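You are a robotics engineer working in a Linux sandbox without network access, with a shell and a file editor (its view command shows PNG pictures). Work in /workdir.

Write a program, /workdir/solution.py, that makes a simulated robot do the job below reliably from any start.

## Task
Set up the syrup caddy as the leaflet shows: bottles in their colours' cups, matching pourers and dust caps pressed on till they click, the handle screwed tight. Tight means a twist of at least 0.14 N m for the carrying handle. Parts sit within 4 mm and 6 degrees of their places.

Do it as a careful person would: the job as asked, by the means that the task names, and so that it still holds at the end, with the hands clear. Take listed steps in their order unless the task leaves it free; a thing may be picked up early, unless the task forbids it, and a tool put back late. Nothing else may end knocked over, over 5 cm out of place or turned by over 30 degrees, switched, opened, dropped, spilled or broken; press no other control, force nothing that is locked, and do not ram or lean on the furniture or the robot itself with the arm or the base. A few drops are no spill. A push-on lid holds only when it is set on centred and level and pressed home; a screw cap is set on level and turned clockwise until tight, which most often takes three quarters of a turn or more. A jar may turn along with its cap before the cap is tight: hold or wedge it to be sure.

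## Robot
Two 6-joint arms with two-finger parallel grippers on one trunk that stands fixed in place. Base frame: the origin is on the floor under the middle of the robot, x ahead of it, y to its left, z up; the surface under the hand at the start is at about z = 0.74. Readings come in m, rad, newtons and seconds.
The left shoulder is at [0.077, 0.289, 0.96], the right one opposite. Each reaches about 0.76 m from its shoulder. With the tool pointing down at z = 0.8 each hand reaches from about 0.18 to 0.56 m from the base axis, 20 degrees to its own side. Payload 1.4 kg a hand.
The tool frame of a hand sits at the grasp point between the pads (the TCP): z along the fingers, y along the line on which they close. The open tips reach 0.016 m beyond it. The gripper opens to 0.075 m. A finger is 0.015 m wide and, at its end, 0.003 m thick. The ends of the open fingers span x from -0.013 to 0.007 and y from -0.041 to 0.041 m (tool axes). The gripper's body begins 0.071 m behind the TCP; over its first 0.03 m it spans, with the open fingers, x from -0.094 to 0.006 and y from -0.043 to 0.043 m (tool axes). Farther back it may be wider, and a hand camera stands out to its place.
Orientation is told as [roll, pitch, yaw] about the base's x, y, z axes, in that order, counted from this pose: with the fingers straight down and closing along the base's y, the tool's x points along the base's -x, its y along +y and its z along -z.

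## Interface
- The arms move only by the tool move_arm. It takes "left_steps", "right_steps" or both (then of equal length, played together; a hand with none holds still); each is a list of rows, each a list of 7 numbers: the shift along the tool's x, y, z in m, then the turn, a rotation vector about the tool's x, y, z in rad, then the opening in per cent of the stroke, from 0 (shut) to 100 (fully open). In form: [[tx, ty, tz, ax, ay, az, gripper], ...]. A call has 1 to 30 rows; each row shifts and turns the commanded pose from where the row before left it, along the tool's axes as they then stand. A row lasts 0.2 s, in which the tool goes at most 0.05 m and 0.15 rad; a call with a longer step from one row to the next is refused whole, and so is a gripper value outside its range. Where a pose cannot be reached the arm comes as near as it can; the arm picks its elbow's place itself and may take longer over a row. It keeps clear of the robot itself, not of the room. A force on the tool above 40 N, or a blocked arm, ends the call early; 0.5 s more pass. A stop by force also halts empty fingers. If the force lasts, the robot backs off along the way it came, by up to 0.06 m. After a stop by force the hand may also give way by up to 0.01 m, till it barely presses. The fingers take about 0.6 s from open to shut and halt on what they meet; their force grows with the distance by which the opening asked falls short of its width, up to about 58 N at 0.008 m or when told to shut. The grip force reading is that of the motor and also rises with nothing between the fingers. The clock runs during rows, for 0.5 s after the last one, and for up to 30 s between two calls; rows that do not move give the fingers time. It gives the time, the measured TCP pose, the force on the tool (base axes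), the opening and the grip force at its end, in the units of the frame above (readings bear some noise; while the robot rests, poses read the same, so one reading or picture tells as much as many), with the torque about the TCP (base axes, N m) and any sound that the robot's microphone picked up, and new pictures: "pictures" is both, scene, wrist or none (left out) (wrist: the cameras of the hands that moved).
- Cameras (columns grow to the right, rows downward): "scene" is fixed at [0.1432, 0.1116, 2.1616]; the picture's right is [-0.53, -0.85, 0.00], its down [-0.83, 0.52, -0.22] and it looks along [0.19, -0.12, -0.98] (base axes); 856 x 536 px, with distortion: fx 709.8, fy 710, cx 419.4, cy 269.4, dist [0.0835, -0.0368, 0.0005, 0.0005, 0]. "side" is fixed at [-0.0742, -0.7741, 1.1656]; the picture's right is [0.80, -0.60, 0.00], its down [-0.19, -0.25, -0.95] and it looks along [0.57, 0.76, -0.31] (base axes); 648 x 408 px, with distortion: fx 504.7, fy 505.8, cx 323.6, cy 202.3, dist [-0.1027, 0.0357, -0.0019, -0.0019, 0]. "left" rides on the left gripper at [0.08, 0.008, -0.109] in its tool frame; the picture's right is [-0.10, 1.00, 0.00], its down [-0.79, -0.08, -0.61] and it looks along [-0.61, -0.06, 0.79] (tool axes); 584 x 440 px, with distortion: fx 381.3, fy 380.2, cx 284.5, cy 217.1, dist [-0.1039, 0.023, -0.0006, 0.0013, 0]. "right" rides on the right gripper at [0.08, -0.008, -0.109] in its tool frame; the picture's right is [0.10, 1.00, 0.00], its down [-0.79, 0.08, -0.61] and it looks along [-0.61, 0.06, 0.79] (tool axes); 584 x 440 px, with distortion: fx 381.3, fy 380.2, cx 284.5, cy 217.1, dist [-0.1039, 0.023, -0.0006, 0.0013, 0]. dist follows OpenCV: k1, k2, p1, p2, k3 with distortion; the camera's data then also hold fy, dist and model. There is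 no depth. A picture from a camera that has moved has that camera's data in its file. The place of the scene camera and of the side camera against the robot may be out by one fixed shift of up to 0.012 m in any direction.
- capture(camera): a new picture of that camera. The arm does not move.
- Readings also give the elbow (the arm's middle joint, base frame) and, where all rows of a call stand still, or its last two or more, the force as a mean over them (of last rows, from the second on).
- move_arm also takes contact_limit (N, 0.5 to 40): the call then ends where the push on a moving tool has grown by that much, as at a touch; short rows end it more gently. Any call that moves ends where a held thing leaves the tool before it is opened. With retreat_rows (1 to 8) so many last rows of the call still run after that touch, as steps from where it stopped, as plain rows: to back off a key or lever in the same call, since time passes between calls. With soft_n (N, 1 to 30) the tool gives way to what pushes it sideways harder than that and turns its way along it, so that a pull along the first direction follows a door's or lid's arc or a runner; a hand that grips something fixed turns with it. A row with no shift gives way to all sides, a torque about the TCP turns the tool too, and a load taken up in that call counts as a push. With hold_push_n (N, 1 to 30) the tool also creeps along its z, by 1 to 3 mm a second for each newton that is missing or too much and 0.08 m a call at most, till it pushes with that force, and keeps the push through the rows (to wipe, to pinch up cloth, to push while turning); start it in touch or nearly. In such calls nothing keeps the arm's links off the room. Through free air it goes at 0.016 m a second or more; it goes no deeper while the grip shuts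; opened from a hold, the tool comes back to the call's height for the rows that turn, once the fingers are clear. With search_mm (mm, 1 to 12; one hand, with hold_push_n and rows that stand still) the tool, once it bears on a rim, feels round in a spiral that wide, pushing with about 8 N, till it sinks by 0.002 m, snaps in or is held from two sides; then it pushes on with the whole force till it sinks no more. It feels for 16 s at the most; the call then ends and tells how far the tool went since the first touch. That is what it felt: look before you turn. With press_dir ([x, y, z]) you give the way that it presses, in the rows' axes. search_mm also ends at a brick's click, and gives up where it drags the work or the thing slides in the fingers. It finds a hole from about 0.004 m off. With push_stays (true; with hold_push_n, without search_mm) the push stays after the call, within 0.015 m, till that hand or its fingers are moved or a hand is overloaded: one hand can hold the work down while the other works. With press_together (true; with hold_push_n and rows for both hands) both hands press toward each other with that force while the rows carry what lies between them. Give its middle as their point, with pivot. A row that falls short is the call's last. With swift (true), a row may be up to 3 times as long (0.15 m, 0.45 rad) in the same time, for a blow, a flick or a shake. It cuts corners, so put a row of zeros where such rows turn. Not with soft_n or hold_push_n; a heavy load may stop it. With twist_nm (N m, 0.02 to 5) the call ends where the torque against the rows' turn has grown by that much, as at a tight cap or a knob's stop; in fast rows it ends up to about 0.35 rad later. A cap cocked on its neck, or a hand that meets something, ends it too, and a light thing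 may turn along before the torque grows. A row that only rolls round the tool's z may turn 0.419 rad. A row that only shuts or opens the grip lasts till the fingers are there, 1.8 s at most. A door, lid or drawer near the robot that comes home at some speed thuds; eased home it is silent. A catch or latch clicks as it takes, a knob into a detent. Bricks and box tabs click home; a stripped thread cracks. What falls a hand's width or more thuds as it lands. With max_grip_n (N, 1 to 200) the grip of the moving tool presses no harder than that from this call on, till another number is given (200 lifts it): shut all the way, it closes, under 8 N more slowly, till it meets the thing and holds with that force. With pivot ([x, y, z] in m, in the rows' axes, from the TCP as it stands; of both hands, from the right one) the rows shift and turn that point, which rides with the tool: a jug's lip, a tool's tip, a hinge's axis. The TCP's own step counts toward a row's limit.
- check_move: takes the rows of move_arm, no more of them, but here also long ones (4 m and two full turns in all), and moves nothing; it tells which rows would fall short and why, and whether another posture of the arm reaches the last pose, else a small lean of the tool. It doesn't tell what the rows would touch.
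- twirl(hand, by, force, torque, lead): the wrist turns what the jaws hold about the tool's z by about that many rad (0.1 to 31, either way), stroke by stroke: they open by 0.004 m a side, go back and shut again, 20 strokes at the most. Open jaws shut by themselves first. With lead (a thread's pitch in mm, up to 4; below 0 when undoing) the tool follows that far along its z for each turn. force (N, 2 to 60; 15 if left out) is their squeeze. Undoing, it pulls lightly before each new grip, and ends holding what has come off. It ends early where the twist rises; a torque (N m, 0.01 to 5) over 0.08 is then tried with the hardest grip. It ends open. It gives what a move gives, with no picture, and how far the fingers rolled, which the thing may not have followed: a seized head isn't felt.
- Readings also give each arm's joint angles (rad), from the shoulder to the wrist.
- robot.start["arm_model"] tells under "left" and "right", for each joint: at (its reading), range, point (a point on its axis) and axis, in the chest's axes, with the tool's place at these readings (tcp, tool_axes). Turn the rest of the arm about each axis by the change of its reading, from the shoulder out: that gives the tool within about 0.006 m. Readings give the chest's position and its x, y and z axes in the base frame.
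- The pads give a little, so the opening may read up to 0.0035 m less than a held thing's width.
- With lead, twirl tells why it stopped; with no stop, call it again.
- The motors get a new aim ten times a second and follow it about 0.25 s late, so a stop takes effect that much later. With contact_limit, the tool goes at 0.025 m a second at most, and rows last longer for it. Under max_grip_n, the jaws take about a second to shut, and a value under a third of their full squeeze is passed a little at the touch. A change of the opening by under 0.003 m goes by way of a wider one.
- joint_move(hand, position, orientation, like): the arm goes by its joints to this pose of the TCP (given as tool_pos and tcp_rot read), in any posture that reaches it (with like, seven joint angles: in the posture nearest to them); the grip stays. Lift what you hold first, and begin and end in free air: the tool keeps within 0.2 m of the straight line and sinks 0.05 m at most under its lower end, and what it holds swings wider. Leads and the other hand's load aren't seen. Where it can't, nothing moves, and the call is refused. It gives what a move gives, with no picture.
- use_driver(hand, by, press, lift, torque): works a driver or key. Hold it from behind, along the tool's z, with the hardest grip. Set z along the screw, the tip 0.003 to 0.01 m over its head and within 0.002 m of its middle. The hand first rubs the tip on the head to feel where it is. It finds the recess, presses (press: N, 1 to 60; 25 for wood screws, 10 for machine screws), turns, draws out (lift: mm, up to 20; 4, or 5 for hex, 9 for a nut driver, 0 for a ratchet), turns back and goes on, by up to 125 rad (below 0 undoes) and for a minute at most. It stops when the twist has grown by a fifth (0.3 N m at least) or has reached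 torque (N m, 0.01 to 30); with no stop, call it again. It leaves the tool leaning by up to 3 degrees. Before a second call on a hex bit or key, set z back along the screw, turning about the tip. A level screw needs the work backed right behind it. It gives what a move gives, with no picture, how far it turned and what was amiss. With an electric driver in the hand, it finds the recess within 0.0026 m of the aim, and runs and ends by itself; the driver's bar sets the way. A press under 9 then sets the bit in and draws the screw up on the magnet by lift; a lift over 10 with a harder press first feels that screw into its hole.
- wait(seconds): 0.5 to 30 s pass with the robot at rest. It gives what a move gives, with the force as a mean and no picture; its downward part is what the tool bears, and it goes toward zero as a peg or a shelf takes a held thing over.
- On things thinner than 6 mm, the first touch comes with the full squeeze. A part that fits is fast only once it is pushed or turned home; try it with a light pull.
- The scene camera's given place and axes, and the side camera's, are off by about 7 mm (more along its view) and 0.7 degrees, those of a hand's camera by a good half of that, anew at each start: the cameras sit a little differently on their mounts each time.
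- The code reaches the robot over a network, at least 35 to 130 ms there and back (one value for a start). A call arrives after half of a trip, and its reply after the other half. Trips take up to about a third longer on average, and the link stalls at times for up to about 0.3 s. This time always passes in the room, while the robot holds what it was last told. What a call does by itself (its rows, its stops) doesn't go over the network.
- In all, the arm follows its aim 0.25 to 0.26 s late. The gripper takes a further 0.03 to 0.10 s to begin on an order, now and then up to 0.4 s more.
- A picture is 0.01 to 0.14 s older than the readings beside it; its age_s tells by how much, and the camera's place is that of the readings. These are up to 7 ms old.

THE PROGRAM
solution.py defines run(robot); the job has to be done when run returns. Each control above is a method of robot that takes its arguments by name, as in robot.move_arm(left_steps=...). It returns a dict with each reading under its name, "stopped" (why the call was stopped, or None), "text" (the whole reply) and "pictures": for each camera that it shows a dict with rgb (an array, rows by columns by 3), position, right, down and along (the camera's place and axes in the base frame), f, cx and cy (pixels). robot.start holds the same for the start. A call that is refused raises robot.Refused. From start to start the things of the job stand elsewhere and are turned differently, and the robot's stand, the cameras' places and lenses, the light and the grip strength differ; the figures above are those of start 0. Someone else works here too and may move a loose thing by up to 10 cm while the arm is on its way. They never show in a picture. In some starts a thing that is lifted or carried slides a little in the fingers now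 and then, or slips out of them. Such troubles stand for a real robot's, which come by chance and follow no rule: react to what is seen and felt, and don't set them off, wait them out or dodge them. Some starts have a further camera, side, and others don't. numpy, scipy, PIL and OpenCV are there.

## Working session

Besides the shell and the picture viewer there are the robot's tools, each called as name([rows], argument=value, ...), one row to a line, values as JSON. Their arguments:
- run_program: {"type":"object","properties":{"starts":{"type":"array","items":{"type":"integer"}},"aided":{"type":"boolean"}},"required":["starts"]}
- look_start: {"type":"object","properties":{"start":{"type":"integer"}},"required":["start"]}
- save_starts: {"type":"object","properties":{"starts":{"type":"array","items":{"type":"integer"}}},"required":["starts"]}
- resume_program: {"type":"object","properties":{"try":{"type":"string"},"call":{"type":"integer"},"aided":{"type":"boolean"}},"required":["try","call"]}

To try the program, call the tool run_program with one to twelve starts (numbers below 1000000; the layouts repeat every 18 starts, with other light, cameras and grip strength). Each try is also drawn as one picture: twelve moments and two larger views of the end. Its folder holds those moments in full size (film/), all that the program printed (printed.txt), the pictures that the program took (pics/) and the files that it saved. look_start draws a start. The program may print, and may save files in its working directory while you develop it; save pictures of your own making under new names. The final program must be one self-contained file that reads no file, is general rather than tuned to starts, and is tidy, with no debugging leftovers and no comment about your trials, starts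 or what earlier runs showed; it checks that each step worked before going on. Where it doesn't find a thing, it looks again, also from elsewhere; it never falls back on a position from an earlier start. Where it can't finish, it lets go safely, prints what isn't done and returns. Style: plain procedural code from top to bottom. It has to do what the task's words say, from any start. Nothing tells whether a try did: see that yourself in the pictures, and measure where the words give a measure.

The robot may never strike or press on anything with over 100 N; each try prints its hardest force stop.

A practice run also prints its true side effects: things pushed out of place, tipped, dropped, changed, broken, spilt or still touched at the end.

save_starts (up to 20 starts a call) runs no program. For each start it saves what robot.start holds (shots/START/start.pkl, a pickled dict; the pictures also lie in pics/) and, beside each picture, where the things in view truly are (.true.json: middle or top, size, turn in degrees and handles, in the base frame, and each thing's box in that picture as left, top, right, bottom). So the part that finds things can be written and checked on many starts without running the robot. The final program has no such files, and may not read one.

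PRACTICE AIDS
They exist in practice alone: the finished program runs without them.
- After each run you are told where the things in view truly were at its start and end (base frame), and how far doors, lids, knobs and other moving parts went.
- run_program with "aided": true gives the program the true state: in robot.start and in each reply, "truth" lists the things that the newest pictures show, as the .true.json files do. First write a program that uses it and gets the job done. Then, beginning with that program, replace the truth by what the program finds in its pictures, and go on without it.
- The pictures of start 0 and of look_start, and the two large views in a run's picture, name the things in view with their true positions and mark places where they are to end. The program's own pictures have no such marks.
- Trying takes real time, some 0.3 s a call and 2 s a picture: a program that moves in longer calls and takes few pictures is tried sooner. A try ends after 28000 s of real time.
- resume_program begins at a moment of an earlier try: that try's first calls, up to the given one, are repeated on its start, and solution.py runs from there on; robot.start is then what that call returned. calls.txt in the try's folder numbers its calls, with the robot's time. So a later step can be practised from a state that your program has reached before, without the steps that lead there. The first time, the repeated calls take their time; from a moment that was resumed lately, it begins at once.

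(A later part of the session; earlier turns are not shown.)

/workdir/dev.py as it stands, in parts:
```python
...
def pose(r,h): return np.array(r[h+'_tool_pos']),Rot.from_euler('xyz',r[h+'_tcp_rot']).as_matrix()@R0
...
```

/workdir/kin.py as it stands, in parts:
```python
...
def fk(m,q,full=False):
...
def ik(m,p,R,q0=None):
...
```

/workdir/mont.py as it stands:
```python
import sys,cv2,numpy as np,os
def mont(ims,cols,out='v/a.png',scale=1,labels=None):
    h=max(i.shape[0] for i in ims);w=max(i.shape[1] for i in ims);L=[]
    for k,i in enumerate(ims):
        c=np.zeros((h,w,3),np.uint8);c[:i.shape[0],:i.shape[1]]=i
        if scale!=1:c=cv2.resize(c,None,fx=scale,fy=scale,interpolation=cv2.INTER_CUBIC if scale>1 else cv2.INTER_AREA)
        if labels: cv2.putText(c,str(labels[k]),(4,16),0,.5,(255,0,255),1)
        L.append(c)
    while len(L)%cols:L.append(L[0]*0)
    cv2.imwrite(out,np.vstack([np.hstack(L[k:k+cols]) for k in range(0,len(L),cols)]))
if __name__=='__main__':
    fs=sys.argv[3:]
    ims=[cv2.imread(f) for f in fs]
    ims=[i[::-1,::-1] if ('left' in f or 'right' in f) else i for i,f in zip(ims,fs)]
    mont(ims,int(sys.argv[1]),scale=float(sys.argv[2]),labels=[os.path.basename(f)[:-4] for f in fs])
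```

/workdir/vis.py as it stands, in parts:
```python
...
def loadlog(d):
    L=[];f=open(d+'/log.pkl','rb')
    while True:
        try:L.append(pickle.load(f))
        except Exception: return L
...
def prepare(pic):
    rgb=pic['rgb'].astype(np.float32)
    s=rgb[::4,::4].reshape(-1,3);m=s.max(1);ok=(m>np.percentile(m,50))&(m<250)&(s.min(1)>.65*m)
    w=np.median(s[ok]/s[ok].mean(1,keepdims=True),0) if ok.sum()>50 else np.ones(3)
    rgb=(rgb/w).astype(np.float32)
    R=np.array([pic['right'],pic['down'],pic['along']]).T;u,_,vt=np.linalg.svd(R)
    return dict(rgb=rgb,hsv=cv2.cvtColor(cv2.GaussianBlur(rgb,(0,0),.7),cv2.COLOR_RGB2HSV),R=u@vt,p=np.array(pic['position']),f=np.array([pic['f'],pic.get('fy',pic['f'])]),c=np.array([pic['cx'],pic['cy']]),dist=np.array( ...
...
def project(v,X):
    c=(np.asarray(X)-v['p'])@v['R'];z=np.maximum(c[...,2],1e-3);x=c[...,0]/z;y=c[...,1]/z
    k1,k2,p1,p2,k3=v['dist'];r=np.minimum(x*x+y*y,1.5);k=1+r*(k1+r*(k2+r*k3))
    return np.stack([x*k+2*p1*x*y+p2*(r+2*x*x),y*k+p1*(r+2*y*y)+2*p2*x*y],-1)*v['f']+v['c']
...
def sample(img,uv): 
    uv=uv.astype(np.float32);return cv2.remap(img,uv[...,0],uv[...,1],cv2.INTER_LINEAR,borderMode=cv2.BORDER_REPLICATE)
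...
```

```bash
cd /workdir; cat > cal7.py <<'E'
from vis import *
from dev import pose
import kin
np.set_printoptions(suppress=True,linewidth=220)
L=loadlog('runs/002_start0');M=L[0]['out']['arm_model'];I=[0,1,3,4,5,6];prev=None
for e in L[9:58]:
    h=e['note']['hand'];q=np.array(e['out'][h+'_joint angles']);qc=kin.ik(M[h],*e['note']['cmd'],q)[0];qm=kin.ik(M[h],*pose(e['out'],h),q)[0]
    if prev is not None: print(e['n'],' | '.join('%5.1f %5.1f %5.1f'%(np.clip((qc-prev[0])[i]*1e3,-99,99),np.clip((qm-prev[1])[i]*1e3,-99,99),(qc-qm)[i]*1e3) for i in I[:5]))
    prev=(qc,qm)
E
python3 cal7.py
```

```text
10  99.0  99.0  -2.8 |  99.0  91.6   9.9 | -99.0 -99.0 -13.3 |  99.0  99.0  10.3 |  99.0  99.0  -0.4
11 -99.0 -99.0   0.6 | -99.0 -99.0  -3.0 |  99.0  99.0   0.0 | -99.0 -99.0  -2.8 | -99.0 -99.0  -6.4
12  -4.5   1.2  -5.1 | -47.0 -47.7  -2.4 | -99.0 -99.0  -9.2 |  99.0  99.0  14.6 | -22.9 -20.0  -9.3
13  -1.9  -5.7  -1.3 |   7.0   1.5   3.1 | -10.5 -11.4  -8.3 |   3.4   3.5  14.5 |  -0.8  -3.9  -6.2
14  -1.9  -1.9  -1.4 |   6.9   1.9   8.1 | -10.4  -6.3 -12.4 |   3.4   3.4  14.5 |  -0.8   0.1  -7.1
15  -1.9  -2.8  -0.5 |   7.0   7.1   8.0 | -10.6 -12.7 -10.3 |   3.5   5.6  12.5 |  -0.8  -0.8  -7.2
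16  -1.9  -3.3   0.9 |   7.0   7.9   7.1 | -10.6 -12.3  -8.6 |   3.6   4.2  11.8 |  -0.8  -2.6  -5.4
17  -1.9   0.5  -1.4 |   7.1   6.2   8.0 | -10.7  -7.7 -11.6 |   3.6   1.6  13.8 |  -0.8   0.2  -6.4
18   1.9   0.6  -0.1 |  -7.0  -1.5   2.4 |  10.7   8.1  -9.0 |  -3.6   0.4   9.8 |   0.8   1.0  -6.6
19   1.9   1.9  -0.1 |  -7.0  -2.8  -1.7 |  10.5   2.3  -0.8 |  -3.5   0.6   5.8 |   0.8   0.4  -6.1
20   1.9   0.7   1.1 |  -7.0  -6.9  -1.7 |  10.5   9.7   0.0 |  -3.5   0.2   2.0 |   0.8   0.1  -5.4
21   1.9   1.0   2.0 |  -7.0  -8.6  -0.1 |  10.4  12.6  -2.1 |  -3.4  -1.0  -0.4 |   0.8  -0.6  -4.0
22   1.9   0.7   3.2 |  -6.9  -5.3  -1.7 |  10.4   9.3  -1.1 |  -3.4  -3.0  -0.7 |   0.8   0.2  -3.5
23   2.0   4.0   1.1 |  -6.9  -5.8  -2.9 |  10.3   8.6   0.6 |  -3.3  -2.8  -1.3 |   0.8   0.4  -3.1
24   2.0   2.4   0.7 |  -6.9  -8.1  -1.7 |  10.2  15.2  -4.4 |  -3.3  -5.1   0.5 |   0.8   0.5  -2.7
25   2.0   1.6   1.2 |  -6.9  -9.3   0.8 |  10.1   8.5  -2.8 |  -3.2  -1.2  -1.5 |   0.8   0.4  -2.2
26  -3.0  -2.6   0.8 |  10.2   1.5   9.5 | -15.1  -5.2 -12.7 |   4.7   0.6   2.6 |  -1.2  -0.6  -2.8
27  -2.9  -2.4   0.3 |  10.4  14.3   5.6 | -15.4 -23.0  -5.1 |   5.0   1.7   5.9 |  -1.2   0.1  -4.2
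28  -4.4  -3.1  -1.1 |  -3.1  -2.8   5.4 |   4.6   4.7  -5.3 |  -1.6  -3.9   8.2 |  -1.9   0.2  -6.3
29  -4.4  -3.9  -1.5 |  -3.0   1.5   0.8 |   4.6   1.3  -2.0 |  -1.6   2.0   4.5 |  -1.8  -1.0  -7.1
30  -4.4  -4.9  -1.1 |  -3.0  -2.0  -0.2 |   4.5   7.3  -4.8 |  -1.6  -1.4   4.3 |  -1.9  -2.3  -6.7
31  -4.4  -5.8   0.3 |  -3.0  -4.2   1.0 |   4.4   4.7  -5.1 |  -1.5   0.3   2.5 |  -1.9  -2.5  -6.1
32  -4.5  -2.7  -1.4 |  -2.9  -1.6  -0.4 |   4.3   0.2  -1.0 |  -1.5   0.4   0.6 |  -1.9  -0.7  -7.3
33   4.5   1.5   1.6 |   2.9  -0.4   2.9 |  -4.3  -0.3  -5.1 |   1.5   0.6   1.5 |   1.9  -0.2  -5.2
34   4.4   3.8   2.2 |   3.0   1.3   4.6 |  -4.4  -3.5  -6.0 |   1.5   0.2   2.9 |   1.9   0.0  -3.3
35   4.4   6.1   0.6 |   3.0   3.5   4.1 |  -4.5  -3.9  -6.6 |   1.6  -1.5   6.0 |   1.9   1.4  -2.8
36   4.4   2.5   2.5 |   3.1   3.0   4.2 |  -4.6  -2.4  -8.7 |   1.6  -0.5   8.1 |   1.9   1.0  -2.0
37   4.4   3.7   3.3 |   3.1   1.9   5.3 |  -4.6  -4.8  -8.4 |   1.6   3.0   6.7 |   1.9   0.6  -0.7
38   4.4   4.6   3.1 |   3.2   8.1   0.4 |  -4.8  -9.7  -3.5 |   1.7  -1.5  10.0 |   1.8  -1.4   2.6
39   4.4   5.3   2.2 |   3.1   0.9   2.7 |  -4.7  -1.3  -6.9 |   1.7   0.6  11.0 |   1.8   2.2   2.2
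40   4.3   4.5   2.0 |   3.2   3.4   2.4 |  -4.9  -7.5  -4.3 |   1.8   2.2  10.6 |   1.8   2.0   1.9
41  -6.5  -5.4   1.0 |  -4.8  -0.3  -2.0 |   7.2   7.6  -4.7 |  -2.6  -0.4   8.4 |  -2.8  -1.1   0.3
42  -6.5  -5.6   0.0 |  -4.7  -4.3  -2.5 |   7.1   9.3  -6.9 |  -2.6   0.1   5.8 |  -2.8   0.6  -3.0
43  -0.0  -0.8   0.8 |  -1.8  -2.7  -1.5 |  -5.5  -2.0 -10.3 |   7.2  -0.4  13.4 |  -0.0  -2.0  -1.1
44  -0.0  -0.6   1.4 |  -1.8  -1.9  -1.4 |  -5.5  -4.8 -11.1 |   7.3   4.7  16.0 |   0.0  -0.1  -0.9
45   0.0   0.7   0.7 |  -1.6   0.1  -3.0 |  -5.7  -9.9  -6.9 |   7.3   9.8  13.5 |  -0.0   0.3  -1.2
46  -0.0   1.4  -0.7 |  -1.6  -4.9   0.2 |  -5.7  -1.2 -11.4 |   7.3   6.3  14.5 |   0.0   2.6  -3.8
47   0.0   0.7  -1.4 |  -1.6   0.1  -1.4 |  -5.8  -8.6  -8.5 |   7.3   8.5  13.3 |   0.0  -0.1  -3.7
48  -0.0  -2.3   0.9 |   1.6  -0.1   0.4 |   5.7   0.9  -3.7 |  -7.3   1.2   4.8 |  -0.0  -0.7  -3.0
49   0.0  -1.3   2.2 |   1.5  -3.3   5.2 |   5.8  15.5 -13.4 |  -7.4  -7.2   4.6 |   0.0  -0.9  -2.2
50  -0.0   1.3   0.9 |   1.7   1.0   6.0 |   5.5   0.1  -8.0 |  -7.3  -4.0   1.4 |  -0.0   0.7  -2.9
51  -0.0   0.2   0.7 |   1.7   0.8   7.0 |   5.6   4.6  -7.0 |  -7.3  -7.4   1.5 |  -0.0   0.2  -3.1
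52  -0.0  -0.6   1.3 |   1.8   2.4   6.4 |   5.5   1.8  -3.4 |  -7.3  -4.2  -1.5 |  -0.0  -0.3  -2.8
53   0.0   0.6   0.7 |   1.8   1.4   6.8 |   5.4   6.0  -4.0 |  -7.2  -7.4  -1.4 |   0.0   0.3  -3.1
54  -0.0  -0.6   1.3 |   1.9   3.3   5.4 |   5.4   4.1  -2.7 |  -7.3  -7.4  -1.2 |  -0.0  -0.3  -2.9
55  -0.0  -0.2   1.4 |   1.9   3.1   4.3 |   5.3   2.0   0.5 |  -7.2  -5.0  -3.3 |  -0.0  -0.1  -2.8
56   0.0   0.5   1.0 |  -2.9  -2.4   3.7 |  -7.8   4.3 -11.6 |  10.7  -2.0   9.4 |   0.0   0.2  -3.0
57  -0.0  -0.9   1.8 |  -2.7   0.6   0.3 |  -8.2 -13.8  -6.0 |  10.9   9.2  11.1 |  -0.0  -0.1  -2.9
```

```bash
cd /workdir; cat > cal8.py <<'E'
from vis import *
from dev import pose
import kin
from mont import mont
np.set_printoptions(suppress=True,linewidth=220)
for s in(6,12):
  L=loadlog(f'runs/003_start{s}');M=L[0]['out']['arm_model'];I=[0,1,3,4,5,6];E=[];Tq=[]
  for e in L[38:87]:
    h=e['note']['hand'];q=np.array(e['out'][h+'_joint angles']);qc=kin.ik(M[h],*e['note']['cmd'],q)[0]
    p,R,P,A=kin.fk(M[h],q,True);J=np.vstack([np.cross(A,p-P).T,A.T]);Tq.append((J.T@np.r_[e['out'][h+'_ft_force'],e['out'][h+'_torque']])[I]);E.append((q-qc)[I])
  E=np.array(E);Tq=np.array(Tq)
  print([ (np.polyfit(E[:,i],Tq[:,i],1)[0].round(1),np.corrcoef(E[:,i],Tq[:,i])[0,1].round(2)) for i in range(6)])
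ims=[]
for i in range(18):
    s=pickle.load(open(f'shots/{i}/start.pkl','rb'));v=prepare(s['pictures']['scene'])
    x,y=np.meshgrid(np.arange(.9,.1,-.004),np.arange(.56,-.56,-.004),indexing='ij')
    im=np.clip(sample(v['rgb'],project(v,np.stack([x,y,0*x+.74],-1)))[...,::-1],0,255).astype(np.uint8).copy()
    for xx in(.3,.4,.7): cv2.line(im,(0,int((.9-xx)/.004)),(20,int((.9-xx)/.004)),(0,0,255))
    cv2.circle(im,(140,int((.9-.43)/.004)),26,(0,255,0));ims.append(im)
mont(ims,6,labels=list(range(18)))
E
python3 cal8.py
```

```text
[(np.float64(142.9), np.float64(0.62)), (np.float64(-49.7), np.float64(-0.51)), (np.float64(84.6), np.float64(0.63)), (np.float64(27.3), np.float64(0.59)), (np.float64(14.6), np.float64(0.79)), (np.float64(5.6), np.float64(0.5))]
[(np.float64(70.8), np.float64(0.55)), (np.float64(-37.9), np.float64(-0.45)), (np.float64(61.4), np.float64(0.55)), (np.float64(24.3), np.float64(0.68)), (np.float64(6.7), np.float64(0.32)), (np.float64(1.2), np.float64(0.13))]
```

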